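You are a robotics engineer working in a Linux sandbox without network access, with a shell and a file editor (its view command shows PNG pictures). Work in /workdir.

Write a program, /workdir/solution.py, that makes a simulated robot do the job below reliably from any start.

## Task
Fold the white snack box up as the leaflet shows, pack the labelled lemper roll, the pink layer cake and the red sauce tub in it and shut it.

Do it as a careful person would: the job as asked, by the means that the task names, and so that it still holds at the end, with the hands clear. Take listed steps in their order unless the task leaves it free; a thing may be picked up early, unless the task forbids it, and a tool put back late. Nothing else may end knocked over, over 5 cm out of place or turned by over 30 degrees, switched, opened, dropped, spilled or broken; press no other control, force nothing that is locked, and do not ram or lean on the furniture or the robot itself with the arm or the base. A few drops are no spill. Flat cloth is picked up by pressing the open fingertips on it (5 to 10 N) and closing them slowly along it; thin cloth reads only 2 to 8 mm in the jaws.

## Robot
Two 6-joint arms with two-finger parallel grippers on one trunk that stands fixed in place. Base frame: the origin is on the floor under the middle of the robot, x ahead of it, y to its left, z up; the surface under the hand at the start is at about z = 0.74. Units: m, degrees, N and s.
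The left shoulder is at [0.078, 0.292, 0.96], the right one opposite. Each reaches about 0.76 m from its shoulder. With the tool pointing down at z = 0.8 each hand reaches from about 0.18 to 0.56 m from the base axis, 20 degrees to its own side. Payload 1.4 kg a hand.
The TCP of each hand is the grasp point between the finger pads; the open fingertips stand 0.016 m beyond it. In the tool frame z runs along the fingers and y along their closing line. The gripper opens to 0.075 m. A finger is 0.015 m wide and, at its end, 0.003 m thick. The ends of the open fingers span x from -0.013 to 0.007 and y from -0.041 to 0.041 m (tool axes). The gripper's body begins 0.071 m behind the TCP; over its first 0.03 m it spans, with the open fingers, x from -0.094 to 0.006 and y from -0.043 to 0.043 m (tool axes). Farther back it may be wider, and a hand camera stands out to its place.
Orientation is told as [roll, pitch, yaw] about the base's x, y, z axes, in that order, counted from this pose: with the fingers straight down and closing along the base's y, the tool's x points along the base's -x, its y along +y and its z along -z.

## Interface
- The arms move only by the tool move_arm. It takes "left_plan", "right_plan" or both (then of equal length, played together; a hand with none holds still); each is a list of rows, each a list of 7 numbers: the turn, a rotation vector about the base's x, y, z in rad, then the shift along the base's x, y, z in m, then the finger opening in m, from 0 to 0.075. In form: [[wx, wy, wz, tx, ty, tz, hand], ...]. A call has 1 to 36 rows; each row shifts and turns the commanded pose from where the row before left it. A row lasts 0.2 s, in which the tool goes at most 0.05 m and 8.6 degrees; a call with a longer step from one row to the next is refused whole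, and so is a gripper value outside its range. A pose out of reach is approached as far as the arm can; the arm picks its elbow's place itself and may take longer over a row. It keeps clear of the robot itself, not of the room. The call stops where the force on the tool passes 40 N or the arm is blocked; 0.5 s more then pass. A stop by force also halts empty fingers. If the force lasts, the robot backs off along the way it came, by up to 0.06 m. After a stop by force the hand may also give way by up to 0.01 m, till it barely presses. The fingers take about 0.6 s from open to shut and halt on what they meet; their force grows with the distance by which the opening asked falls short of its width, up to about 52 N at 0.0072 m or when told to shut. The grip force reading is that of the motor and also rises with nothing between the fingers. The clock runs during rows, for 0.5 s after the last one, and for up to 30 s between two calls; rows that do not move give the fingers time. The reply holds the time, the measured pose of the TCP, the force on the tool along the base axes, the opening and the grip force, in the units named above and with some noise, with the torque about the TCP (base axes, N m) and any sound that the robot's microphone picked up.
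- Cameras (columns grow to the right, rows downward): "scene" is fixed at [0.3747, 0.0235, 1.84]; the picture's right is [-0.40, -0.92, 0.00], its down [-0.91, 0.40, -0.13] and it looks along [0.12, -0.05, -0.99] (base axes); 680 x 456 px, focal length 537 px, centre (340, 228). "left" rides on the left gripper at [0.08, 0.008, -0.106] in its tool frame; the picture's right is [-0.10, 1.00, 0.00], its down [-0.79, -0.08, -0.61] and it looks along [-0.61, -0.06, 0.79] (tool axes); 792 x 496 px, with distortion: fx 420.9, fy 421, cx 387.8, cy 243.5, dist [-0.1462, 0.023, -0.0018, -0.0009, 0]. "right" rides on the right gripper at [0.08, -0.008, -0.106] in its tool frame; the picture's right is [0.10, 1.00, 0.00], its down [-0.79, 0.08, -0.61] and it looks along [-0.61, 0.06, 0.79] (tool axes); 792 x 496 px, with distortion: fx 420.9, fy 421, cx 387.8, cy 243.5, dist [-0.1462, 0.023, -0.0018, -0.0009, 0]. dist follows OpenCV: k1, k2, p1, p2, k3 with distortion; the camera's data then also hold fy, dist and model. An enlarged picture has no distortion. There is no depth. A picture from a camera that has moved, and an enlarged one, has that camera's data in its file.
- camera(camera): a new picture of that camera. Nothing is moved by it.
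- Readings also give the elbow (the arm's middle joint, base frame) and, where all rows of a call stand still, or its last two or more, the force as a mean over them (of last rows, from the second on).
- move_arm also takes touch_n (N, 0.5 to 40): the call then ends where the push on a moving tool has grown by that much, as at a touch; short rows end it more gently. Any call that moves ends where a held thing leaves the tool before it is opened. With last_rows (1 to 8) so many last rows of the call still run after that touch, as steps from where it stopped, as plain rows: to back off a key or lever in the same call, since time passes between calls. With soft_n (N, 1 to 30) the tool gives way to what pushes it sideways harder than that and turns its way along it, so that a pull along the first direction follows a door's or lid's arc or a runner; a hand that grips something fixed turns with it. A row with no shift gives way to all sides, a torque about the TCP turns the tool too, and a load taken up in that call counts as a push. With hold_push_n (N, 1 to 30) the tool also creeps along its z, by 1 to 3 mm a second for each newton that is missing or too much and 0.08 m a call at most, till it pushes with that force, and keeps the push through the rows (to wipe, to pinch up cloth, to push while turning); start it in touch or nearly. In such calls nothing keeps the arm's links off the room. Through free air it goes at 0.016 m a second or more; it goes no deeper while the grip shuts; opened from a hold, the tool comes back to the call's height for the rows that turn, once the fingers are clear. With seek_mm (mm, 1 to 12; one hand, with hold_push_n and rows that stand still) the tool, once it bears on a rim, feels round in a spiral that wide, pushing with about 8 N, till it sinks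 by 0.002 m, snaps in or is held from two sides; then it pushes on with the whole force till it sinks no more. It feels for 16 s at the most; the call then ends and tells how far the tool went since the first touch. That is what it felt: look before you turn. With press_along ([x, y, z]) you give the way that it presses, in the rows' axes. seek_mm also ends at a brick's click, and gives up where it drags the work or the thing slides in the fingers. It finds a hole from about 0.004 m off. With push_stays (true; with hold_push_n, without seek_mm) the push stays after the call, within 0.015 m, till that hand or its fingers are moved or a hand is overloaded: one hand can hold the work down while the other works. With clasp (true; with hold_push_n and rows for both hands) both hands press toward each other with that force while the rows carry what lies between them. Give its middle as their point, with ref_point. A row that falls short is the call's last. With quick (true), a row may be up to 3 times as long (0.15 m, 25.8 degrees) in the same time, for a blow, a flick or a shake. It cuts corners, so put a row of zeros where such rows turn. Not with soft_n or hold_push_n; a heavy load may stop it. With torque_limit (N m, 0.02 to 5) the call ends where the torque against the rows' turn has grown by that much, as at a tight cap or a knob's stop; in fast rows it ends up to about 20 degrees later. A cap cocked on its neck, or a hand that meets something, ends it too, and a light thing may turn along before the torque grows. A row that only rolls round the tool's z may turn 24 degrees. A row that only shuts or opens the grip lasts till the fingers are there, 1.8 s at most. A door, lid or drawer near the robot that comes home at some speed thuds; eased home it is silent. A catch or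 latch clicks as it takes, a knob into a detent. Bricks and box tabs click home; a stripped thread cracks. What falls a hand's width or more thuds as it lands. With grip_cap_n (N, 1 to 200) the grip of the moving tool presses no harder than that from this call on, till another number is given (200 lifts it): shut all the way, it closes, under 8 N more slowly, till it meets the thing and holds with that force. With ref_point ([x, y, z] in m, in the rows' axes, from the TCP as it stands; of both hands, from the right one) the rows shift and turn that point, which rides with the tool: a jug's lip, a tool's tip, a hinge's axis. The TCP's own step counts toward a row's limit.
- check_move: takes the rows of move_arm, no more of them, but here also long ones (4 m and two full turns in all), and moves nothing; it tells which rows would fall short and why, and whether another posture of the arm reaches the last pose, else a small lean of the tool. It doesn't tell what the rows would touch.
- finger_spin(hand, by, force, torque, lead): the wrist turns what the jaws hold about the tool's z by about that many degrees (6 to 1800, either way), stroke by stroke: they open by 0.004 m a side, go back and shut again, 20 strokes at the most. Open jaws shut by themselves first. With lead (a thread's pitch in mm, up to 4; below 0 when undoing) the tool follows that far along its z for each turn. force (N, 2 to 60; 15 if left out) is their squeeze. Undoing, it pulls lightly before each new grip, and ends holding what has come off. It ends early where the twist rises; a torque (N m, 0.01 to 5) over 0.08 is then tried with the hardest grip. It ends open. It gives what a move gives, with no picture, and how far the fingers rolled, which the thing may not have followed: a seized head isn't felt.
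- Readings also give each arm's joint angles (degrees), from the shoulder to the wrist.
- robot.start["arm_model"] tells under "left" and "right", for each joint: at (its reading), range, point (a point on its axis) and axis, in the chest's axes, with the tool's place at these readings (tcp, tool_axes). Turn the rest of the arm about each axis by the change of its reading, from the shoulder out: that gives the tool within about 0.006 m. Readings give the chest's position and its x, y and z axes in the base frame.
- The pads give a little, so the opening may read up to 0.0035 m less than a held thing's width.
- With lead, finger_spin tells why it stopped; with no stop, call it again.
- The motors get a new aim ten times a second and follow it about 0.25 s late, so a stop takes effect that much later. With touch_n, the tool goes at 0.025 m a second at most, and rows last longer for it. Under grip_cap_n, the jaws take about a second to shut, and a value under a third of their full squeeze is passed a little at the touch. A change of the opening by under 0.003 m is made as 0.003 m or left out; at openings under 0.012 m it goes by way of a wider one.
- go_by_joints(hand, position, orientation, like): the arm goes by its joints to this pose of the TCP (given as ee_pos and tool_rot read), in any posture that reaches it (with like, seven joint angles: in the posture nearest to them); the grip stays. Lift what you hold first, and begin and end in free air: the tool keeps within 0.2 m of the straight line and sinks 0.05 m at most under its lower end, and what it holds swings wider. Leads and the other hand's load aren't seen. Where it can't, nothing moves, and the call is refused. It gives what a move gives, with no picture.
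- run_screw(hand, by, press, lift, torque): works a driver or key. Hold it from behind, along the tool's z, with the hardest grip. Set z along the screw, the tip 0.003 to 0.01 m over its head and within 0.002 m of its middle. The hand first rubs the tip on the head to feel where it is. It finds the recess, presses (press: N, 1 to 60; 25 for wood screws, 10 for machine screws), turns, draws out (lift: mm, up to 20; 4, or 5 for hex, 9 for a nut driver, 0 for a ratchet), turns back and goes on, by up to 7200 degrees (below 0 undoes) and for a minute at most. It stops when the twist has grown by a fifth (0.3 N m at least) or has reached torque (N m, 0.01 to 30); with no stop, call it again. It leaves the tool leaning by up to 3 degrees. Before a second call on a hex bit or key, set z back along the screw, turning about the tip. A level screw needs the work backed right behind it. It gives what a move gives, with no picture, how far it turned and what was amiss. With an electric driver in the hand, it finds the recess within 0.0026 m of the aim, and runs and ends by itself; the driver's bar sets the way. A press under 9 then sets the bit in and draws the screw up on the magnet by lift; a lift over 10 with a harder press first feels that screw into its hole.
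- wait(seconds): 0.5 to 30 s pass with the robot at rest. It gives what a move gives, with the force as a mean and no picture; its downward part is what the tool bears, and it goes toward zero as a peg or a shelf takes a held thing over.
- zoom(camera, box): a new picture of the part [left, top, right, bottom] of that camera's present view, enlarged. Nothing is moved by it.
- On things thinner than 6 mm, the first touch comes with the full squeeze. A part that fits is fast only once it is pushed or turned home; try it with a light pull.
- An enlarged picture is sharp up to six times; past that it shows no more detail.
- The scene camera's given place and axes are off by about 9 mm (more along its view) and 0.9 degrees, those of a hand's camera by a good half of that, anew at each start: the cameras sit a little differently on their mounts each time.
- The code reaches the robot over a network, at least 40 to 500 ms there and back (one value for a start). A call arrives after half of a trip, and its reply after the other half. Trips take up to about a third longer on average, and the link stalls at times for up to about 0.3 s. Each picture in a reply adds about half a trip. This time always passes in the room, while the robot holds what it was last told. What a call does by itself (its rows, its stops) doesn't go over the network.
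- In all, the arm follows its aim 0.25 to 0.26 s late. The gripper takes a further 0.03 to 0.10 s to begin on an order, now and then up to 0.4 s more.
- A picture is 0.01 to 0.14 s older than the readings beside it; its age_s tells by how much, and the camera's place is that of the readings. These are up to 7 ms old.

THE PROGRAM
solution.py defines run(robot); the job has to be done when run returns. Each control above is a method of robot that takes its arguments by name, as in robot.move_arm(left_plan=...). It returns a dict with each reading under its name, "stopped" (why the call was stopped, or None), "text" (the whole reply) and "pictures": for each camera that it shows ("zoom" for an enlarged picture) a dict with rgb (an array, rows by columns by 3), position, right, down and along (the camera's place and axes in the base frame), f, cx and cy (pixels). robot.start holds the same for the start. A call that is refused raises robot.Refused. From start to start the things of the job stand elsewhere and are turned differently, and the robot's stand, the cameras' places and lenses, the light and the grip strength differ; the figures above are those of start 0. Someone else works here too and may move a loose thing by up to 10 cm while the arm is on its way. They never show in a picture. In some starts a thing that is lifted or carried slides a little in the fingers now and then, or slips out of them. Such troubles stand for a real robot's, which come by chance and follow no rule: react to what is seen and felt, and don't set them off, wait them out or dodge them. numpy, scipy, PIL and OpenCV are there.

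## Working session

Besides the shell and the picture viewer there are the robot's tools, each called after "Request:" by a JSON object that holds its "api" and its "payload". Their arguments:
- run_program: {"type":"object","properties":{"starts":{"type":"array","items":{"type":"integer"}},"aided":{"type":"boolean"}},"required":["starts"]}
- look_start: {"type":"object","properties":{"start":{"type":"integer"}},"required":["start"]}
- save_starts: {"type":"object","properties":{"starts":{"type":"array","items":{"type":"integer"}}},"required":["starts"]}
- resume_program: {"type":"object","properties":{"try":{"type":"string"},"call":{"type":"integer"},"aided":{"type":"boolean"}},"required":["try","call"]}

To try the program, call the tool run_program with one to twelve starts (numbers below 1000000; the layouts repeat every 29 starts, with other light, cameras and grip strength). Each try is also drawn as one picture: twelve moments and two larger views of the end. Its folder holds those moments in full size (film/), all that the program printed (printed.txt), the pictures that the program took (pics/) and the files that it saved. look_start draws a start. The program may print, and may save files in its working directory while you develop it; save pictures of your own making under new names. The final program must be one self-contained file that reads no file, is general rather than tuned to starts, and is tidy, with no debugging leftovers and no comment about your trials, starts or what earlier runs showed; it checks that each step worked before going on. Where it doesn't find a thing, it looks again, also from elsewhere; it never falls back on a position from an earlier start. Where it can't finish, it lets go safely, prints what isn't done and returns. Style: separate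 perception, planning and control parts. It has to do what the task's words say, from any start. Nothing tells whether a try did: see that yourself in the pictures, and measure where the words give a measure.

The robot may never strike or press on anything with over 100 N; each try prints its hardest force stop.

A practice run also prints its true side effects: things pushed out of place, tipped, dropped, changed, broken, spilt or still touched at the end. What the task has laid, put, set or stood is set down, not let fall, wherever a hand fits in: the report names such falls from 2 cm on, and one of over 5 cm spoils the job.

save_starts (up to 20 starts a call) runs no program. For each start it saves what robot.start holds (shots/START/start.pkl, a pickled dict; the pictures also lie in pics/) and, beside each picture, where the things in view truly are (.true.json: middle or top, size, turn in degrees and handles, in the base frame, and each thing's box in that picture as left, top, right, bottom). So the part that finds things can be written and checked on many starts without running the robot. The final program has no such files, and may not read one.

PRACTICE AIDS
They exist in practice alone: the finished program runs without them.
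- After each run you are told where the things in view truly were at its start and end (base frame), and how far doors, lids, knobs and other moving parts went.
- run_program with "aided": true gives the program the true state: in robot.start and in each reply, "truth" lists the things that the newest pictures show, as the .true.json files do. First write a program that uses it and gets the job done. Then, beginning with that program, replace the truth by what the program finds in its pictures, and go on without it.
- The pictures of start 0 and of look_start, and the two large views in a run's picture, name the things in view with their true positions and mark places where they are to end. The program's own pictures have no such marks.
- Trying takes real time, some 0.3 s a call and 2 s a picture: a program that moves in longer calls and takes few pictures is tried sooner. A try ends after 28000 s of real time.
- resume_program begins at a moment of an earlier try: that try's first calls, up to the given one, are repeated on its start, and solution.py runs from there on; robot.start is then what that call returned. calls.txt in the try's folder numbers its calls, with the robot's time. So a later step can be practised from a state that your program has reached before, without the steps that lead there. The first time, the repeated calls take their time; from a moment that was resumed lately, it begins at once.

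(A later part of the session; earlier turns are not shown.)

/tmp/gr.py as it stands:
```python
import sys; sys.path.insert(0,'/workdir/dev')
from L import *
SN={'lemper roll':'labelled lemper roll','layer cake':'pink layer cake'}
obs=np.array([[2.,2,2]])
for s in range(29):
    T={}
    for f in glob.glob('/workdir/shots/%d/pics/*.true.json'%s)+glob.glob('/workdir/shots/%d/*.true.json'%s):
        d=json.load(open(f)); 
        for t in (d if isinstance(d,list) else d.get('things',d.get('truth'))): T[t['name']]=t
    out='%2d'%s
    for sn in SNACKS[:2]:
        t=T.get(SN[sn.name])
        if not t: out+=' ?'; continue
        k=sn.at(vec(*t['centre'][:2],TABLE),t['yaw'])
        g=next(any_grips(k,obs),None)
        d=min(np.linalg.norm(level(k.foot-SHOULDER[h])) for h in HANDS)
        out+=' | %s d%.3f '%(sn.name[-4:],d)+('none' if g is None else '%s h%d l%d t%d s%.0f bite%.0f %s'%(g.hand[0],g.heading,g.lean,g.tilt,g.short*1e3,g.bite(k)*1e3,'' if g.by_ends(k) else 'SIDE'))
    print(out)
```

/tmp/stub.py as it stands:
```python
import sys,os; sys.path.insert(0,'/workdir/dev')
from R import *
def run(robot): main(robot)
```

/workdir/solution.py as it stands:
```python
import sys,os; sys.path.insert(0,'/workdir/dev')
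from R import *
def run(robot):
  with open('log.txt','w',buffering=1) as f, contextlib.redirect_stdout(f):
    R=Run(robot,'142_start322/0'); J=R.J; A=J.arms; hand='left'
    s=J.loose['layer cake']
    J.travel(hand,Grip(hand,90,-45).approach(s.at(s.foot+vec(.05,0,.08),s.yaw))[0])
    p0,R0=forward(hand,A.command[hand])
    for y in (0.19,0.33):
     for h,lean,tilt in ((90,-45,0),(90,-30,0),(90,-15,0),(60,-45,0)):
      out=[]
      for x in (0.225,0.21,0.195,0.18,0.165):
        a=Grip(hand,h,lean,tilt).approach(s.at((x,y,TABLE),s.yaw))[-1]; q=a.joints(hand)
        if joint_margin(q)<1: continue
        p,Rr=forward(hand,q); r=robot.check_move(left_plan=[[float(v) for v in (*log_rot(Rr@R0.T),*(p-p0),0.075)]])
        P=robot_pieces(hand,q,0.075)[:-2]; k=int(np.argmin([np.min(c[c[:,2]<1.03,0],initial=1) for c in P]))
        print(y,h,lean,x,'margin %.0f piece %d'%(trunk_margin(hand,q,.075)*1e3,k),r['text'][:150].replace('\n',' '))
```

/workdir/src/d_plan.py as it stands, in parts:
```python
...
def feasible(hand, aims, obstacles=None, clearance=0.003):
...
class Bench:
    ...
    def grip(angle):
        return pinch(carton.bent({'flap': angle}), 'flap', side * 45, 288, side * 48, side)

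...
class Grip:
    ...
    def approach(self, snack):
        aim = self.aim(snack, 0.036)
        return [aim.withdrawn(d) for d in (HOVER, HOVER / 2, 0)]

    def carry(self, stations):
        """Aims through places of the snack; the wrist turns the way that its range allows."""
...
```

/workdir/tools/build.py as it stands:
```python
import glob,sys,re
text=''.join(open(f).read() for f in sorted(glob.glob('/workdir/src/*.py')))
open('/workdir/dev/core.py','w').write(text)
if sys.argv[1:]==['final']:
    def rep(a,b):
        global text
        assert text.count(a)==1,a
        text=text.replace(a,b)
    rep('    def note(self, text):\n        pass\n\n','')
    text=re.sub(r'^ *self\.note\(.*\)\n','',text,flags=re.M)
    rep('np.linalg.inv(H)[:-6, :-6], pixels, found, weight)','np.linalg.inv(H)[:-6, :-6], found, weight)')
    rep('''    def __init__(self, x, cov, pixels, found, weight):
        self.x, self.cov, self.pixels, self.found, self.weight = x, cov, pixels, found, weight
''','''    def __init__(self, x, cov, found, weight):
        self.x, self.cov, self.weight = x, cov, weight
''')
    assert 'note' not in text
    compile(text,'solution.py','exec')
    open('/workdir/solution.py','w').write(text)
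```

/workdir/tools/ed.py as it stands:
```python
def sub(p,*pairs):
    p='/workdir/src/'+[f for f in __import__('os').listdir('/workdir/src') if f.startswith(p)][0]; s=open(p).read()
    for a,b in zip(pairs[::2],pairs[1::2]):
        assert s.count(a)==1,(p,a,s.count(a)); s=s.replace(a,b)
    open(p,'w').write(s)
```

```bash
cd /workdir; python3 - <<'E'
import sys; sys.path.insert(0,'tools')
from ed import sub
sub('d','''def feasible(hand, aims, obstacles=None, clearance=0.003):
''','''def feasible(hand, aims, obstacles=None, clearance=0.003, trunk=0.015):
''')
sub('d',"aim.opening) > 0.015 for aim, q in poses)","aim.opening) > trunk for aim, q in poses)")
sub('d','''    def can_carry(self, stations, obstacles):
        carried = self.carry(stations)
        return (feasible(self.hand, [aim for _, aim in carried], obstacles, 0.001) and
''','''    def fits(self, aims, obstacles, clearance=0.003):
        """A hand that leans back has its wrist away from the trunk, and may come nearer to it."""
        return feasible(self.hand, aims, obstacles, clearance, trunk=-0.015 if self.lean < -20 else 0.015)

    def reaches(self, snack, obstacles):
        return self.fits(self.approach(snack), obstacles)

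    def can_carry(self, stations, obstacles):
        carried = self.carry(stations)
        return (self.fits([aim for _, aim in carried], obstacles, 0.001) and
''')
sub('d',"if feasible(hand, grip.approach(snack), obstacles):","if grip.reaches(snack, obstacles):")
sub('d',"and feasible(grip.hand, grip.approach(snack), obstacles))","and grip.reaches(snack, obstacles))")
sub('d',"if feasible(grip.hand, grip.approach(parked), obstacles) and surely","if grip.reaches(parked, obstacles) and surely")
E
python3 tools/build.py; python3 /tmp/far3.py;  python3 /tmp/gr.py 2>&1 | cut -c1-260 | grep -E "l-|l4|SIDE"
```

```text
343(24) roll | [519. 137.] d0.487 l h90 l15 t0 s0 0.3s
343(24) cake | [690.  14.] d0.692 l h102 l49 t0 s8 0.8s RAKE l [-64.  29.   0.] lean 52 | [647.  33.] d0.645 l h90 l46 t0 s0 0.8s
314(24) roll | [518. 139.] d0.486 l h90 l15 t0 s0 0.3s
314(24) cake | [690.  12.] d0.693 l h102 l49 t0 s8 0.9s RAKE l [-64.  29.   0.] lean 52 | [646.  32.] d0.645 l h90 l46 t0 s0 0.8s
322(3) roll | [456. 308.] d0.396 l h270 l15 t0 s0 0.3s
322(3) cake | [223. 189.] d0.197 l h90 l-30 t0 s0 0.7s
294(4) roll | [515. 118.] d0.490 l h90 l15 t0 s0 0.3s
294(4) cake | [662. 185.] d0.613 l h180 l38 t0 s0 0.4s RAKE l [-69.  13.   0.] lean 52 | [616. 194.] d0.566 l h270 l28 t-6 s0 4.2s
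323(4) roll | [515. 117.] d0.490 l h90 l15 t0 s0 0.3s
323(4) cake | [661. 185.] d0.611 l h180 l38 t0 s0 0.4s RAKE l [-69.  13.   0.] lean 52 | [614. 194.] d0.564 l h270 l28 t-6 s0 4.4s
301(11) roll | [696. 152.] d0.652 l h258 l46 t-12 s0 0.5s
301(11) cake | [432. 245.] d0.376 l h90 l15 t0 s0 0.4s
307(17) roll | [672.  60.] d0.657 l h180 l46 t0 s0 0.5s
307(17) cake | [424.  76.] d0.428 l h90 l15 t0 s0 0.4s
316(26) roll | [432. 227.] d0.379 l h90 l15 t0 s0 0.4s
316(26) cake | [608. 162.] d0.565 l h90 l38 t0 s0 0.3s
 3 | roll d0.400 l h90 l15 t0 s0 bite25  | cake d0.201 l h90 l-30 t0 s0 bite12 
 4 | roll d0.477 l h90 l15 t0 s0 bite25  | cake d0.598 l h0 l28 t0 s0 bite13 SIDE
 5 | roll d0.285 l h90 l-30 t0 s0 bite24  | cake d0.210 l h90 l-30 t0 s0 bite12 
10 | roll d0.187 l h270 l-30 t0 s0 bite24  | cake d0.478 l h90 l15 t0 s0 bite13 
11 | roll d0.661 l h258 l46 t-12 s0 bite11  | cake d0.383 l h90 l15 t0 s0 bite13 
17 | roll d0.668 l h180 l46 t0 s0 bite23 SIDE | cake d0.435 l h90 l15 t0 s0 bite13 
24 | roll d0.472 l h270 l15 t0 s0 bite25  | cake d0.679 l h282 l49 t0 s0 bite11 
```

```bash
cd /workdir; cp /tmp/stub.py solution.py
```

```text
(no output)
```

Request:
{"api": "run_program", "payload": {"starts": [372,401,430,459,352,381,410,351,380,409,353,358], "aided": true}}

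```text
start 372: the program ran to its end; ended at 763 s after 410 calls; force stops 0; side effects: none; picture: runs/145_start372/film.png
truly, at the start (base frame, m): white snack box middle [0.46, -0.228, 0.741], turned -72.0 degrees; labelled lemper roll middle [0.509, 0.155, 0.757], turned 0.0 degrees; white snack box inside top [0.464, -0.226, 0.743], turned -72.0 degrees; pink layer cake middle [0.685, 0.034, 0.751], turned -47.0 degrees; red sauce tub middle [0.491, -0.54, 0.753], turned 104.0 degrees; white snack box front wall middle [0.371, -0.257, 0.741], turned to 0.0 degrees (shut 90.0, open 0.0); white snack box right front ear middle [0.41, -0.373, 0.741], turned to -0.0 degrees (shut 90.0, open 0.0); white snack box left front ear middle [0.334, -0.14, 0.741], turned to -0.0 degrees (shut 90.0, open 0.0); white snack box right outer wall middle [0.501, -0.352, 0.741], turned to 0.0 degrees (shut 90.0, open 0.0); white snack box right wall top middle [0.512, -0.386, 0.741], turned to 0.0 degrees (shut 90.0, open 0.0); white snack box left outer wall middle [0.42, -0.103, 0.741], turned to 0.0 degrees (shut 90.0, open 0.0); white snack box right inner wall middle [0.523, -0.42, 0.741], turned to 0.0 degrees (shut 90.0, open 0.0); white snack box left wall top middle [0.409, -0.069, 0.741], turned to 0.0 degrees (shut 90.0, open 0.0); white snack box back wall middle [0.55, -0.199, 0.741], turned to -0.0 degrees (shut 90.0, open 0.0); white snack box right back ear middle [0.586, -0.316, 0.741], turned to 0.0 degrees (shut 90.0, open 0.0); white snack box left inner wall middle [0.398, -0.035, 0.741], turned to 0.0 degrees (shut 90.0, open 0.0)
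truly, at the end (base frame, m): white snack box middle [0.42, 0.023, 0.741], turned -85.0 degrees; white snack box left wall top middle [0.411, 0.118, 0.807], turned to 88.0 degrees (shut 90.0, open 0.0); white snack box left front ear middle [0.377, 0.115, 0.773], turned to 89.5 degrees (shut 90.0, open 0.0); white snack box right wall top middle [0.429, -0.071, 0.807], turned to 89.7 degrees (shut 90.0, open 0.0); white snack box left outer wall middle [0.411, 0.122, 0.774], turned to 89.6 degrees (shut 90.0, open 0.0); white snack box left inner wall middle [0.412, 0.114, 0.775], turned to 91.3 degrees (shut 90.0, open 0.0); white snack box left lid wing middle [0.412, 0.11, 0.78], turned to 90.8 degrees (shut 90.0, open 0.0); white snack box right outer wall middle [0.429, -0.075, 0.774], turned to 89.6 degrees (shut 90.0, open 0.0); white snack box right inner wall middle [0.428, -0.068, 0.775], turned to 89.7 degrees (shut 90.0, open 0.0); white snack box right lid wing middle [0.428, -0.062, 0.78], turned to 91.7 degrees (shut 90.0, open 0.0); white snack box front wall middle [0.358, 0.018, 0.774], turned to 89.2 degrees (shut 90.0, open 0.0); white snack box tuck flap middle [0.361, 0.018, 0.773], turned to 88.6 degrees (shut 90.0, open 0.0); white snack box lid middle [0.42, 0.023, 0.804], turned to 91.0 degrees (shut 90.0, open 0.0)
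truly, parts that move: white snack box front wall turns from 90 (shut) to 0 (open) degrees: 0 at the start, -3.3 to 116.9 on the way, 89.2 at the end; white snack box right front ear turns from 90 (shut) to 0 (open) degrees: -0 at the start, -0.2 to 90.7 on the way, 89.5 at the end; white snack box left front ear turns from 90 (shut) to 0 (open) degrees: -0 at the start, -0 to 91.3 on the way, 89.5 at the end; white snack box right outer wall turns from 90 (shut) to 0 (open) degrees: 0 at the start, -2.2 to 90 on the way, 89.6 at the end; white snack box right wall top turns from 90 (shut) to 0 (open) degrees: 0 at the start, 0 to 92.4 on the way, 89.7 at the end; white snack box left outer wall turns from 90 (shut) to 0 (open) degrees: 0 at the start, 0 to 90.3 on the way, 89.6 at the end; white snack box right inner wall turns from 90 (shut) to 0 (open) degrees: 0 at the start, 0 to 110.1 on the way, 89.7 at the end; white snack box left wall top turns from 90 (shut) to 0 (open) degrees: 0 at the start, -0.1 to 90.4 on the way, 88 at the end
ok | setbacks 0 | lid=91.0? flap=88.6

start 401: the program ran to its end; ended at 876 s after 478 calls; force stops 0; side effects: none; picture: runs/145_start401/film.png
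truly, at the start (base frame, m): white snack box middle [0.46, -0.228, 0.741], turned -72.0 degrees; labelled lemper roll middle [0.509, 0.155, 0.757], turned 0.0 degrees; white snack box inside top [0.464, -0.226, 0.743], turned -72.0 degrees; pink layer cake middle [0.685, 0.035, 0.751], turned -47.0 degrees; red sauce tub middle [0.491, -0.54, 0.753], turned 104.0 degrees; white snack box front wall middle [0.371, -0.256, 0.741], turned to 0.0 degrees (shut 90.0, open 0.0); white snack box left front ear middle [0.334, -0.14, 0.741], turned to -0.0 degrees (shut 90.0, open 0.0); white snack box right front ear middle [0.41, -0.373, 0.741], turned to -0.0 degrees (shut 90.0, open 0.0); white snack box left outer wall middle [0.42, -0.103, 0.741], turned to 0.0 degrees (shut 90.0, open 0.0); white snack box right outer wall middle [0.501, -0.352, 0.741], turned to 0.0 degrees (shut 90.0, open 0.0); white snack box left wall top middle [0.409, -0.069, 0.741], turned to 0.0 degrees (shut 90.0, open 0.0); white snack box right wall top middle [0.512, -0.386, 0.741], turned to 0.0 degrees (shut 90.0, open 0.0); white snack box left inner wall middle [0.398, -0.035, 0.741], turned to 0.0 degrees (shut 90.0, open 0.0); white snack box right inner wall middle [0.523, -0.42, 0.741], turned to 0.0 degrees (shut 90.0, open 0.0); white snack box back wall middle [0.55, -0.198, 0.741], turned to -0.0 degrees (shut 90.0, open 0.0); white snack box left back ear middle [0.511, -0.082, 0.741], turned to 0.0 degrees (shut 90.0, open 0.0)
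truly, at the end (base frame, m): white snack box middle [0.435, 0.015, 0.741], turned -88.0 degrees; labelled lemper roll middle [0.557, 0.342, 0.757], turned 4.0 degrees; white snack box inside top [0.439, 0.016, 0.743], turned -88.0 degrees; pink layer cake middle [0.353, 0.379, 0.751], turned 73.0 degrees; red sauce tub middle [0.491, -0.54, 0.753], turned 104.0 degrees; white snack box right wall top middle [0.438, -0.08, 0.807], turned to 84.0 degrees (shut 90.0, open 0.0); white snack box right lid wing middle [0.502, -0.094, 0.867], turned to 0.4 degrees (shut 90.0, open 0.0); white snack box left wall top middle [0.432, 0.111, 0.807], turned to 89.3 degrees (shut 90.0, open 0.0); white snack box left lid wing middle [0.494, 0.129, 0.867], turned to 1.4 degrees (shut 90.0, open 0.0); white snack box right outer wall middle [0.438, -0.083, 0.774], turned to 89.6 degrees (shut 90.0, open 0.0); white snack box left outer wall middle [0.432, 0.114, 0.774], turned to 89.6 degrees (shut 90.0, open 0.0); white snack box left inner wall middle [0.432, 0.107, 0.775], turned to 90.0 degrees (shut 90.0, open 0.0); white snack box left back ear middle [0.466, 0.112, 0.773], turned to 89.5 degrees (shut 90.0, open 0.0); white snack box front wall middle [0.373, 0.013, 0.774], turned to 89.4 degrees (shut 90.0, open 0.0)
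truly, parts that move: white snack box front wall turns from 90 (shut) to 0 (open) degrees: 0 at the start, -4.2 to 117.2 on the way, 89.4 at the end; white snack box left front ear turns from 90 (shut) to 0 (open) degrees: -0 at the start, -0 to 91.6 on the way, 89.5 at the end; white snack box right front ear turns from 90 (shut) to 0 (open) degrees: -0 at the start, -0 to 91.7 on the way, 89.5 at the end; white snack box left outer wall turns from 90 (shut) to 0 (open) degrees: 0 at the start, 0 to 90.4 on the way, 89.6 at the end; white snack box right outer wall turns from 90 (shut) to 0 (open) degrees: 0 at the start, -2.1 to 90 on the way, 89.6 at the end; white snack box left wall top turns from 90 (shut) to 0 (open) degrees: 0 at the start, -0.1 to 90.4 on the way, 89.3 at the end; white snack box right wall top turns from 90 (shut) to 0 (open) degrees: 0 at the start, 0 to 90.9 on the way, 84 at the end; white snack box left inner wall turns from 90 (shut) to 0 (open) degrees: 0 at the start, 0 to 116.4 on the way, 90 at the end
FAILED in 11 pack the lemper roll at call 476: Setback('there is no way to get the lemper roll into the box') | setbacks 4 | lid=0.0? flap=1.2?

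start 430: the program ran to its end; ended at 811 s after 394 calls; force stops 1, the hardest at 40 N; side effects: none; picture: runs/145_start430/film.png
truly, at the start (base frame, m): white snack box middle [0.46, -0.228, 0.741], turned -72.0 degrees; labelled lemper roll middle [0.509, 0.155, 0.757], turned 0.0 degrees; white snack box inside top [0.464, -0.226, 0.743], turned -72.0 degrees; pink layer cake middle [0.685, 0.034, 0.751], turned -47.0 degrees; red sauce tub middle [0.491, -0.54, 0.753], turned 104.0 degrees; white snack box front wall middle [0.371, -0.257, 0.741], turned to 0.0 degrees (shut 90.0, open 0.0); white snack box left inner wall middle [0.398, -0.035, 0.741], turned to 0.0 degrees (shut 90.0, open 0.0); white snack box left front ear middle [0.334, -0.14, 0.741], turned to -0.0 degrees (shut 90.0, open 0.0); white snack box left wall top middle [0.409, -0.069, 0.741], turned to 0.0 degrees (shut 90.0, open 0.0); white snack box right front ear middle [0.41, -0.373, 0.741], turned to -0.0 degrees (shut 90.0, open 0.0); white snack box left outer wall middle [0.42, -0.103, 0.741], turned to 0.0 degrees (shut 90.0, open 0.0); white snack box right outer wall middle [0.501, -0.352, 0.741], turned to 0.0 degrees (shut 90.0, open 0.0); white snack box left back ear middle [0.511, -0.083, 0.741], turned to 0.0 degrees (shut 90.0, open 0.0); white snack box right wall top middle [0.512, -0.386, 0.741], turned to 0.0 degrees (shut 90.0, open 0.0); white snack box back wall middle [0.55, -0.199, 0.741], turned to -0.0 degrees (shut 90.0, open 0.0); white snack box right inner wall middle [0.523, -0.42, 0.741], turned to 0.0 degrees (shut 90.0, open 0.0)
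truly, at the end (base frame, m): white snack box middle [0.43, 0.023, 0.741], turned -86.0 degrees; white snack box left wall top middle [0.424, 0.118, 0.807], turned to 88.8 degrees (shut 90.0, open 0.0); white snack box left front ear middle [0.39, 0.115, 0.773], turned to 89.5 degrees (shut 90.0, open 0.0); white snack box right front ear middle [0.402, -0.075, 0.773], turned to 89.5 degrees (shut 90.0, open 0.0); white snack box right wall top middle [0.436, -0.072, 0.807], turned to 88.1 degrees (shut 90.0, open 0.0); white snack box left outer wall middle [0.424, 0.121, 0.774], turned to 89.6 degrees (shut 90.0, open 0.0); white snack box left inner wall middle [0.424, 0.114, 0.775], turned to 90.6 degrees (shut 90.0, open 0.0); white snack box left lid wing middle [0.425, 0.109, 0.78], turned to 90.6 degrees (shut 90.0, open 0.0); white snack box right outer wall middle [0.437, -0.076, 0.774], turned to 89.6 degrees (shut 90.0, open 0.0); white snack box right inner wall middle [0.436, -0.069, 0.775], turned to 91.3 degrees (shut 90.0, open 0.0); white snack box right lid wing middle [0.436, -0.064, 0.78], turned to 91.1 degrees (shut 90.0, open 0.0); white snack box front wall middle [0.368, 0.018, 0.774], turned to 89.2 degrees (shut 90.0, open 0.0); white snack box tuck flap middle [0.371, 0.019, 0.773], turned to 88.5 degrees (shut 90.0, open 0.0)
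truly, parts that move: white snack box front wall turns from 90 (shut) to 0 (open) degrees: 0 at the start, -2.9 to 117.2 on the way, 89.2 at the end; white snack box left inner wall turns from 90 (shut) to 0 (open) degrees: 0 at the start, 0 to 110.8 on the way, 90.6 at the end; white snack box left front ear turns from 90 (shut) to 0 (open) degrees: -0 at the start, -0 to 91 on the way, 89.5 at the end; white snack box left wall top turns from 90 (shut) to 0 (open) degrees: 0 at the start, -0.1 to 90.9 on the way, 88.8 at the end; white snack box right front ear turns from 90 (shut) to 0 (open) degrees: -0 at the start, -0 to 91 on the way, 89.5 at the end; white snack box left outer wall turns from 90 (shut) to 0 (open) degrees: 0 at the start, -0.8 to 90.4 on the way, 89.6 at the end; white snack box right outer wall turns from 90 (shut) to 0 (open) degrees: 0 at the start, -2.2 to 90.1 on the way, 89.6 at the end; white snack box left back ear turns from 90 (shut) to 0 (open) degrees: 0 at the start, -1.5 to 116.1 on the way, 89.6 at the end
ok | setbacks 0 | lid=91.1? flap=88.5?

start 459: the program ran to its end; ended at 779 s after 399 calls; force stops 0; side effects: none; picture: runs/145_start459/film.png
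truly, at the start (base frame, m): white snack box middle [0.46, -0.228, 0.741], turned -72.0 degrees; labelled lemper roll middle [0.509, 0.155, 0.757], turned 0.0 degrees; white snack box inside top [0.464, -0.226, 0.743], turned -72.0 degrees; pink layer cake middle [0.685, 0.035, 0.751], turned -47.0 degrees; red sauce tub middle [0.491, -0.54, 0.753], turned 104.0 degrees; white snack box front wall middle [0.371, -0.256, 0.741], turned to 0.0 degrees (shut 90.0, open 0.0); white snack box left front ear middle [0.334, -0.14, 0.741], turned to -0.0 degrees (shut 90.0, open 0.0); white snack box right front ear middle [0.41, -0.373, 0.741], turned to -0.0 degrees (shut 90.0, open 0.0); white snack box left outer wall middle [0.42, -0.103, 0.741], turned to 0.0 degrees (shut 90.0, open 0.0); white snack box right outer wall middle [0.501, -0.352, 0.741], turned to 0.0 degrees (shut 90.0, open 0.0); white snack box left wall top middle [0.409, -0.069, 0.741], turned to 0.0 degrees (shut 90.0, open 0.0); white snack box right wall top middle [0.512, -0.386, 0.741], turned to 0.0 degrees (shut 90.0, open 0.0); white snack box left inner wall middle [0.398, -0.035, 0.741], turned to 0.0 degrees (shut 90.0, open 0.0); white snack box right inner wall middle [0.523, -0.42, 0.741], turned to 0.0 degrees (shut 90.0, open 0.0); white snack box back wall middle [0.55, -0.198, 0.741], turned to -0.0 degrees (shut 90.0, open 0.0); white snack box left back ear middle [0.511, -0.082, 0.741], turned to 0.0 degrees (shut 90.0, open 0.0)
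truly, at the end (base frame, m): white snack box middle [0.432, 0.018, 0.741], turned -86.0 degrees; white snack box left wall top middle [0.425, 0.113, 0.807], turned to 88.1 degrees (shut 90.0, open 0.0); white snack box right front ear middle [0.404, -0.079, 0.773], turned to 89.5 degrees (shut 90.0, open 0.0); white snack box right wall top middle [0.438, -0.077, 0.807], turned to 87.4 degrees (shut 90.0, open 0.0); white snack box left front ear middle [0.391, 0.111, 0.773], turned to 89.5 degrees (shut 90.0, open 0.0); white snack box left outer wall middle [0.425, 0.117, 0.774], turned to 89.6 degrees (shut 90.0, open 0.0); white snack box right outer wall middle [0.439, -0.08, 0.774], turned to 89.6 degrees (shut 90.0, open 0.0); white snack box left inner wall middle [0.426, 0.11, 0.775], turned to 91.3 degrees (shut 90.0, open 0.0); white snack box right inner wall middle [0.438, -0.073, 0.775], turned to 91.9 degrees (shut 90.0, open 0.0); white snack box left lid wing middle [0.426, 0.105, 0.78], turned to 90.6 degrees (shut 90.0, open 0.0); white snack box right lid wing middle [0.438, -0.068, 0.78], turned to 90.3 degrees (shut 90.0, open 0.0); white snack box front wall middle [0.37, 0.014, 0.774], turned to 89.2 degrees (shut 90.0, open 0.0); white snack box tuck flap middle [0.373, 0.014, 0.773], turned to 88.6 degrees (shut 90.0, open 0.0)
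truly, parts that move: white snack box front wall turns from 90 (shut) to 0 (open) degrees: 0 at the start, -3.1 to 116.9 on the way, 89.2 at the end; white snack box left front ear turns from 90 (shut) to 0 (open) degrees: -0 at the start, -0 to 91 on the way, 89.5 at the end; white snack box right front ear turns from 90 (shut) to 0 (open) degrees: -0 at the start, -0.1 to 91.6 on the way, 89.5 at the end; white snack box left outer wall turns from 90 (shut) to 0 (open) degrees: 0 at the start, 0 to 90.3 on the way, 89.6 at the end; white snack box right outer wall turns from 90 (shut) to 0 (open) degrees: 0 at the start, -2.4 to 90 on the way, 89.6 at the end; white snack box left wall top turns from 90 (shut) to 0 (open) degrees: 0 at the start, -0.1 to 90.4 on the way, 88.1 at the end; white snack box right wall top turns from 90 (shut) to 0 (open) degrees: 0 at the start, 0 to 90.1 on the way, 87.4 at the end; white snack box left inner wall turns from 90 (shut) to 0 (open) degrees: 0 at the start, 0 to 110.8 on the way, 91.3 at the end
ok | setbacks 1 | lid=91.0? flap=88.6?

start 352: the program ran to its end; ended at 749 s after 364 calls; force stops 0; side effects: none; picture: runs/145_start352/film.png
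truly, at the start (base frame, m): white snack box middle [0.437, -0.146, 0.741], turned -152.0 degrees; labelled lemper roll middle [0.506, 0.13, 0.757], turned 96.0 degrees; white snack box inside top [0.439, -0.149, 0.743], turned -152.0 degrees; pink layer cake middle [0.65, 0.2, 0.751], turned -111.0 degrees; red sauce tub middle [0.35, -0.476, 0.753], turned -108.0 degrees; white snack box right back ear middle [0.372, -0.285, 0.741], turned to 0.0 degrees (shut 90.0, open 0.0); white snack box right lid wing middle [0.426, -0.363, 0.741], turned to 0.0 degrees (shut 90.0, open 0.0); white snack box right outer wall middle [0.321, -0.207, 0.741], turned to 0.0 degrees (shut 90.0, open 0.0); white snack box right wall top middle [0.29, -0.223, 0.741], turned to 0.0 degrees (shut 90.0, open 0.0); white snack box right inner wall middle [0.259, -0.24, 0.741], turned to 0.0 degrees (shut 90.0, open 0.0); white snack box back wall middle [0.481, -0.229, 0.741], turned to -0.0 degrees (shut 90.0, open 0.0); white snack box lid middle [0.524, -0.311, 0.741], turned to -0.0 degrees (shut 90.0, open 0.0); white snack box right front ear middle [0.286, -0.121, 0.741], turned to -0.0 degrees (shut 90.0, open 0.0); white snack box tuck flap middle [0.566, -0.389, 0.741], turned to -0.0 degrees (shut 90.0, open 0.0); white snack box front wall middle [0.394, -0.063, 0.741], turned to 0.0 degrees (shut 90.0, open 0.0); white snack box left back ear middle [0.589, -0.171, 0.741], turned to 0.0 degrees (shut 90.0, open 0.0)
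truly, at the end (base frame, m): white snack box middle [0.423, 0.011, 0.741], turned -86.0 degrees; white snack box left wall top middle [0.417, 0.106, 0.806], turned to 91.5 degrees (shut 90.0, open 0.0); white snack box left front ear middle [0.382, 0.104, 0.773], turned to 89.5 degrees (shut 90.0, open 0.0); white snack box right front ear middle [0.394, -0.086, 0.773], turned to 89.5 degrees (shut 90.0, open 0.0); white snack box right wall top middle [0.429, -0.084, 0.807], turned to 87.5 degrees (shut 90.0, open 0.0); white snack box left outer wall middle [0.417, 0.109, 0.774], turned to 89.6 degrees (shut 90.0, open 0.0); white snack box right outer wall middle [0.429, -0.087, 0.774], turned to 89.6 degrees (shut 90.0, open 0.0); white snack box left inner wall middle [0.417, 0.102, 0.774], turned to 87.9 degrees (shut 90.0, open 0.0); white snack box left lid wing middle [0.418, 0.097, 0.78], turned to 91.6 degrees (shut 90.0, open 0.0); white snack box right inner wall middle [0.428, -0.08, 0.775], turned to 91.9 degrees (shut 90.0, open 0.0); white snack box right lid wing middle [0.429, -0.075, 0.78], turned to 91.2 degrees (shut 90.0, open 0.0); white snack box front wall middle [0.361, 0.007, 0.774], turned to 89.2 degrees (shut 90.0, open 0.0); white snack box tuck flap middle [0.364, 0.007, 0.773], turned to 88.6 degrees (shut 90.0, open 0.0)
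truly, parts that move: white snack box right back ear turns from 90 (shut) to 0 (open) degrees: 0 at the start, 0 to 115.6 on the way, 89.5 at the end; white snack box right lid wing turns from 90 (shut) to 0 (open) degrees: 0 at the start, 0 to 172 on the way, 91.2 at the end; white snack box right outer wall turns from 90 (shut) to 0 (open) degrees: 0 at the start, -1.7 to 90.3 on the way, 89.6 at the end; white snack box right wall top turns from 90 (shut) to 0 (open) degrees: 0 at the start, 0 to 90.2 on the way, 87.5 at the end; white snack box right inner wall turns from 90 (shut) to 0 (open) degrees: 0 at the start, 0 to 118.5 on the way, 91.9 at the end; white snack box back wall turns from 90 (shut) to 0 (open) degrees: -0 at the start, -0 to 139 on the way, 91.2 at the end; white snack box lid turns from 90 (shut) to 0 (open) degrees: -0 at the start, -4 to 91.1 on the way, 91 at the end; white snack box right front ear turns from 90 (shut) to 0 (open) degrees: -0 at the start, -0 to 91.5 on the way, 89.5 at the end
ok | setbacks 0 | lid=91.0? flap=88.6?

start 381: the program ran to its end; ended at 770 s after 371 calls; force stops 1, the hardest at 40 N; side effects: none; picture: runs/145_start381/film.png
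truly, at the start (base frame, m): white snack box middle [0.437, -0.145, 0.741], turned -152.0 degrees; labelled lemper roll middle [0.506, 0.13, 0.757], turned 96.0 degrees; white snack box inside top [0.439, -0.149, 0.743], turned -152.0 degrees; pink layer cake middle [0.65, 0.2, 0.751], turned -111.0 degrees; red sauce tub middle [0.35, -0.476, 0.753], turned -108.0 degrees; white snack box right outer wall middle [0.322, -0.207, 0.741], turned to 0.0 degrees (shut 90.0, open 0.0); white snack box right back ear middle [0.372, -0.285, 0.741], turned to 0.0 degrees (shut 90.0, open 0.0); white snack box right wall top middle [0.29, -0.223, 0.741], turned to 0.0 degrees (shut 90.0, open 0.0); white snack box right inner wall middle [0.259, -0.24, 0.741], turned to 0.0 degrees (shut 90.0, open 0.0); white snack box right front ear middle [0.286, -0.121, 0.741], turned to -0.0 degrees (shut 90.0, open 0.0); white snack box back wall middle [0.481, -0.229, 0.741], turned to -0.0 degrees (shut 90.0, open 0.0); white snack box right lid wing middle [0.426, -0.363, 0.741], turned to 0.0 degrees (shut 90.0, open 0.0); white snack box front wall middle [0.394, -0.063, 0.741], turned to 0.0 degrees (shut 90.0, open 0.0); white snack box lid middle [0.524, -0.31, 0.741], turned to -0.0 degrees (shut 90.0, open 0.0); white snack box left back ear middle [0.589, -0.17, 0.741], turned to 0.0 degrees (shut 90.0, open 0.0); white snack box tuck flap middle [0.566, -0.389, 0.741], turned to -0.0 degrees (shut 90.0, open 0.0)
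truly, at the end (base frame, m): white snack box middle [0.417, 0.011, 0.741], turned -87.0 degrees; white snack box left wall top middle [0.411, 0.106, 0.807], turned to 86.6 degrees (shut 90.0, open 0.0); white snack box left front ear middle [0.377, 0.104, 0.773], turned to 89.5 degrees (shut 90.0, open 0.0); white snack box right wall top middle [0.422, -0.084, 0.807], turned to 88.1 degrees (shut 90.0, open 0.0); white snack box right front ear middle [0.388, -0.086, 0.773], turned to 89.5 degrees (shut 90.0, open 0.0); white snack box left outer wall middle [0.411, 0.109, 0.774], turned to 89.6 degrees (shut 90.0, open 0.0); white snack box left inner wall middle [0.411, 0.102, 0.775], turned to 92.7 degrees (shut 90.0, open 0.0); white snack box right outer wall middle [0.422, -0.087, 0.774], turned to 89.6 degrees (shut 90.0, open 0.0); white snack box left lid wing middle [0.412, 0.097, 0.78], turned to 91.3 degrees (shut 90.0, open 0.0); white snack box right inner wall middle [0.422, -0.08, 0.775], turned to 91.3 degrees (shut 90.0, open 0.0); white snack box right lid wing middle [0.422, -0.075, 0.78], turned to 92.8 degrees (shut 90.0, open 0.0); white snack box front wall middle [0.355, 0.007, 0.774], turned to 89.2 degrees (shut 90.0, open 0.0); white snack box tuck flap middle [0.358, 0.008, 0.773], turned to 88.6 degrees (shut 90.0, open 0.0)
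truly, parts that move: white snack box right outer wall turns from 90 (shut) to 0 (open) degrees: 0 at the start, 0 to 90.4 on the way, 89.6 at the end; white snack box right back ear turns from 90 (shut) to 0 (open) degrees: 0 at the start, 0 to 118.2 on the way, 89.5 at the end; white snack box right wall top turns from 90 (shut) to 0 (open) degrees: 0 at the start, 0 to 90.5 on the way, 88.1 at the end; white snack box right inner wall turns from 90 (shut) to 0 (open) degrees: 0 at the start, 0 to 116.3 on the way, 91.3 at the end; white snack box right front ear turns from 90 (shut) to 0 (open) degrees: -0 at the start, -0 to 91.9 on the way, 89.5 at the end; white snack box back wall turns from 90 (shut) to 0 (open) degrees: -0 at the start, -0 to 138.9 on the way, 91.2 at the end; white snack box right lid wing turns from 90 (shut) to 0 (open) degrees: 0 at the start, 0 to 172 on the way, 92.8 at the end; white snack box front wall turns from 90 (shut) to 0 (open) degrees: 0 at the start, -3.9 to 117.3 on the way, 89.2 at the end
ok | setbacks 0 | lid=91.0? flap=88.6?

start 410: the program ran to its end; ended at 750 s after 368 calls; force stops 0; side effects: none; picture: runs/145_start410/film.png
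truly, at the start (base frame, m): white snack box middle [0.437, -0.146, 0.741], turned -152.0 degrees; labelled lemper roll middle [0.506, 0.13, 0.757], turned 96.0 degrees; white snack box inside top [0.439, -0.149, 0.743], turned -152.0 degrees; pink layer cake middle [0.65, 0.2, 0.751], turned -111.0 degrees; red sauce tub middle [0.35, -0.476, 0.753], turned -108.0 degrees; white snack box right back ear middle [0.372, -0.285, 0.741], turned to 0.0 degrees (shut 90.0, open 0.0); white snack box right wall top middle [0.29, -0.223, 0.741], turned to 0.0 degrees (shut 90.0, open 0.0); white snack box right outer wall middle [0.321, -0.207, 0.741], turned to 0.0 degrees (shut 90.0, open 0.0); white snack box right inner wall middle [0.259, -0.24, 0.741], turned to 0.0 degrees (shut 90.0, open 0.0); white snack box right lid wing middle [0.426, -0.363, 0.741], turned to 0.0 degrees (shut 90.0, open 0.0); white snack box back wall middle [0.481, -0.229, 0.741], turned to -0.0 degrees (shut 90.0, open 0.0); white snack box right front ear middle [0.286, -0.121, 0.741], turned to -0.0 degrees (shut 90.0, open 0.0); white snack box lid middle [0.524, -0.311, 0.741], turned to -0.0 degrees (shut 90.0, open 0.0); white snack box front wall middle [0.394, -0.063, 0.741], turned to 0.0 degrees (shut 90.0, open 0.0); white snack box tuck flap middle [0.566, -0.389, 0.741], turned to -0.0 degrees (shut 90.0, open 0.0); white snack box left back ear middle [0.589, -0.171, 0.741], turned to 0.0 degrees (shut 90.0, open 0.0)
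truly, at the end (base frame, m): white snack box middle [0.416, 0.013, 0.741], turned -87.0 degrees; white snack box left wall top middle [0.411, 0.108, 0.806], turned to 90.9 degrees (shut 90.0, open 0.0); white snack box left front ear middle [0.376, 0.106, 0.773], turned to 89.5 degrees (shut 90.0, open 0.0); white snack box right wall top middle [0.421, -0.082, 0.807], turned to 87.6 degrees (shut 90.0, open 0.0); white snack box right front ear middle [0.386, -0.084, 0.773], turned to 89.5 degrees (shut 90.0, open 0.0); white snack box left outer wall middle [0.411, 0.111, 0.774], turned to 89.6 degrees (shut 90.0, open 0.0); white snack box left inner wall middle [0.411, 0.104, 0.774], turned to 88.4 degrees (shut 90.0, open 0.0); white snack box left lid wing middle [0.412, 0.099, 0.78], turned to 92.7 degrees (shut 90.0, open 0.0); white snack box right outer wall middle [0.421, -0.085, 0.774], turned to 89.6 degrees (shut 90.0, open 0.0); white snack box right inner wall middle [0.421, -0.078, 0.775], turned to 91.7 degrees (shut 90.0, open 0.0); white snack box right lid wing middle [0.421, -0.073, 0.78], turned to 91.9 degrees (shut 90.0, open 0.0); white snack box front wall middle [0.354, 0.01, 0.774], turned to 89.2 degrees (shut 90.0, open 0.0); white snack box tuck flap middle [0.357, 0.01, 0.773], turned to 88.6 degrees (shut 90.0, open 0.0); white snack box lid middle [0.416, 0.013, 0.804], turned to 91.1 degrees (shut 90.0, open 0.0)
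truly, parts that move: white snack box right back ear turns from 90 (shut) to 0 (open) degrees: 0 at the start, -1 to 116 on the way, 89.5 at the end; white snack box right wall top turns from 90 (shut) to 0 (open) degrees: 0 at the start, 0 to 90.5 on the way, 87.6 at the end; white snack box right outer wall turns from 90 (shut) to 0 (open) degrees: 0 at the start, -1.8 to 90.4 on the way, 89.6 at the end; white snack box right inner wall turns from 90 (shut) to 0 (open) degrees: 0 at the start, 0 to 118.5 on the way, 91.7 at the end; white snack box right lid wing turns from 90 (shut) to 0 (open) degrees: 0 at the start, 0 to 172 on the way, 91.9 at the end; white snack box back wall turns from 90 (shut) to 0 (open) degrees: -0 at the start, -0 to 138.9 on the way, 91.2 at the end; white snack box right front ear turns from 90 (shut) to 0 (open) degrees: -0 at the start, -0 to 91.3 on the way, 89.5 at the end; white snack box lid turns from 90 (shut) to 0 (open) degrees: -0 at the start, -4.2 to 91.1 on the way, 91.1 at the end
ok | setbacks 0 | lid=91.1? flap=88.6?

start 351: the program ran to its end; ended at 709 s after 359 calls; force stops 0; side effects: none; picture: runs/145_start351/film.png
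truly, at the start (base frame, m): white snack box middle [0.321, -0.121, 0.741], turned -111.0 degrees; labelled lemper roll middle [0.46, 0.319, 0.757], turned -119.0 degrees; white snack box inside top [0.325, -0.122, 0.743], turned -111.0 degrees; pink layer cake middle [0.229, 0.192, 0.751], turned -141.0 degrees; red sauce tub middle [0.331, -0.39, 0.753], turned 122.0 degrees; white snack box left inner wall middle [0.395, 0.067, 0.741], turned to 0.0 degrees (shut 90.0, open 0.0); white snack box left front ear middle [0.28, 0.027, 0.741], turned to -0.0 degrees (shut 90.0, open 0.0); white snack box left wall top middle [0.382, 0.034, 0.741], turned to 0.0 degrees (shut 90.0, open 0.0); white snack box left outer wall middle [0.369, 0.001, 0.741], turned to 0.0 degrees (shut 90.0, open 0.0); white snack box right outer wall middle [0.273, -0.243, 0.741], turned to 0.0 degrees (shut 90.0, open 0.0); white snack box left back ear middle [0.452, -0.041, 0.741], turned to 0.0 degrees (shut 90.0, open 0.0); white snack box right wall top middle [0.26, -0.276, 0.741], turned to 0.0 degrees (shut 90.0, open 0.0); white snack box right front ear middle [0.19, -0.201, 0.741], turned to -0.0 degrees (shut 90.0, open 0.0); white snack box front wall middle [0.234, -0.087, 0.741], turned to 0.0 degrees (shut 90.0, open 0.0); white snack box right back ear middle [0.363, -0.269, 0.741], turned to 0.0 degrees (shut 90.0, open 0.0); white snack box back wall middle [0.409, -0.155, 0.741], turned to -0.0 degrees (shut 90.0, open 0.0)
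truly, at the end (base frame, m): white snack box middle [0.44, 0.011, 0.741], turned -88.0 degrees; white snack box left wall top middle [0.436, 0.106, 0.807], turned to 87.8 degrees (shut 90.0, open 0.0); white snack box left front ear middle [0.402, 0.104, 0.773], turned to 89.5 degrees (shut 90.0, open 0.0); white snack box right front ear middle [0.41, -0.086, 0.773], turned to 89.5 degrees (shut 90.0, open 0.0); white snack box right wall top middle [0.444, -0.084, 0.807], turned to 87.7 degrees (shut 90.0, open 0.0); white snack box left outer wall middle [0.436, 0.109, 0.774], turned to 89.6 degrees (shut 90.0, open 0.0); white snack box right outer wall middle [0.444, -0.088, 0.774], turned to 89.6 degrees (shut 90.0, open 0.0); white snack box left inner wall middle [0.437, 0.102, 0.775], turned to 91.6 degrees (shut 90.0, open 0.0); white snack box left lid wing middle [0.437, 0.097, 0.78], turned to 91.8 degrees (shut 90.0, open 0.0); white snack box right inner wall middle [0.444, -0.081, 0.775], turned to 91.6 degrees (shut 90.0, open 0.0); white snack box right lid wing middle [0.444, -0.075, 0.78], turned to 92.0 degrees (shut 90.0, open 0.0); white snack box front wall middle [0.378, 0.008, 0.774], turned to 89.2 degrees (shut 90.0, open 0.0); white snack box tuck flap middle [0.381, 0.008, 0.773], turned to 88.6 degrees (shut 90.0, open 0.0)
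truly, parts that move: white snack box left inner wall turns from 90 (shut) to 0 (open) degrees: 0 at the start, 0 to 110.4 on the way, 91.6 at the end; white snack box left front ear turns from 90 (shut) to 0 (open) degrees: -0 at the start, -0 to 92.6 on the way, 89.5 at the end; white snack box left wall top turns from 90 (shut) to 0 (open) degrees: 0 at the start, -0.1 to 90.4 on the way, 87.8 at the end; white snack box left outer wall turns from 90 (shut) to 0 (open) degrees: 0 at the start, -2.1 to 90 on the way, 89.6 at the end; white snack box right outer wall turns from 90 (shut) to 0 (open) degrees: 0 at the start, 0 to 90.4 on the way, 89.6 at the end; white snack box left back ear turns from 90 (shut) to 0 (open) degrees: 0 at the start, -2.3 to 89.7 on the way, 89.6 at the end; white snack box right wall top turns from 90 (shut) to 0 (open) degrees: 0 at the start, -0.1 to 90.5 on the way, 87.7 at the end; white snack box right front ear turns from 90 (shut) to 0 (open) degrees: -0 at the start, -0 to 92.8 on the way, 89.5 at the end
ok | setbacks 1 | lid=91.1? flap=88.6?

start 380: the program ran to its end; ended at 733 s after 403 calls; force stops 2, the hardest at 40 N; side effects: none; picture: runs/145_start380/film.png
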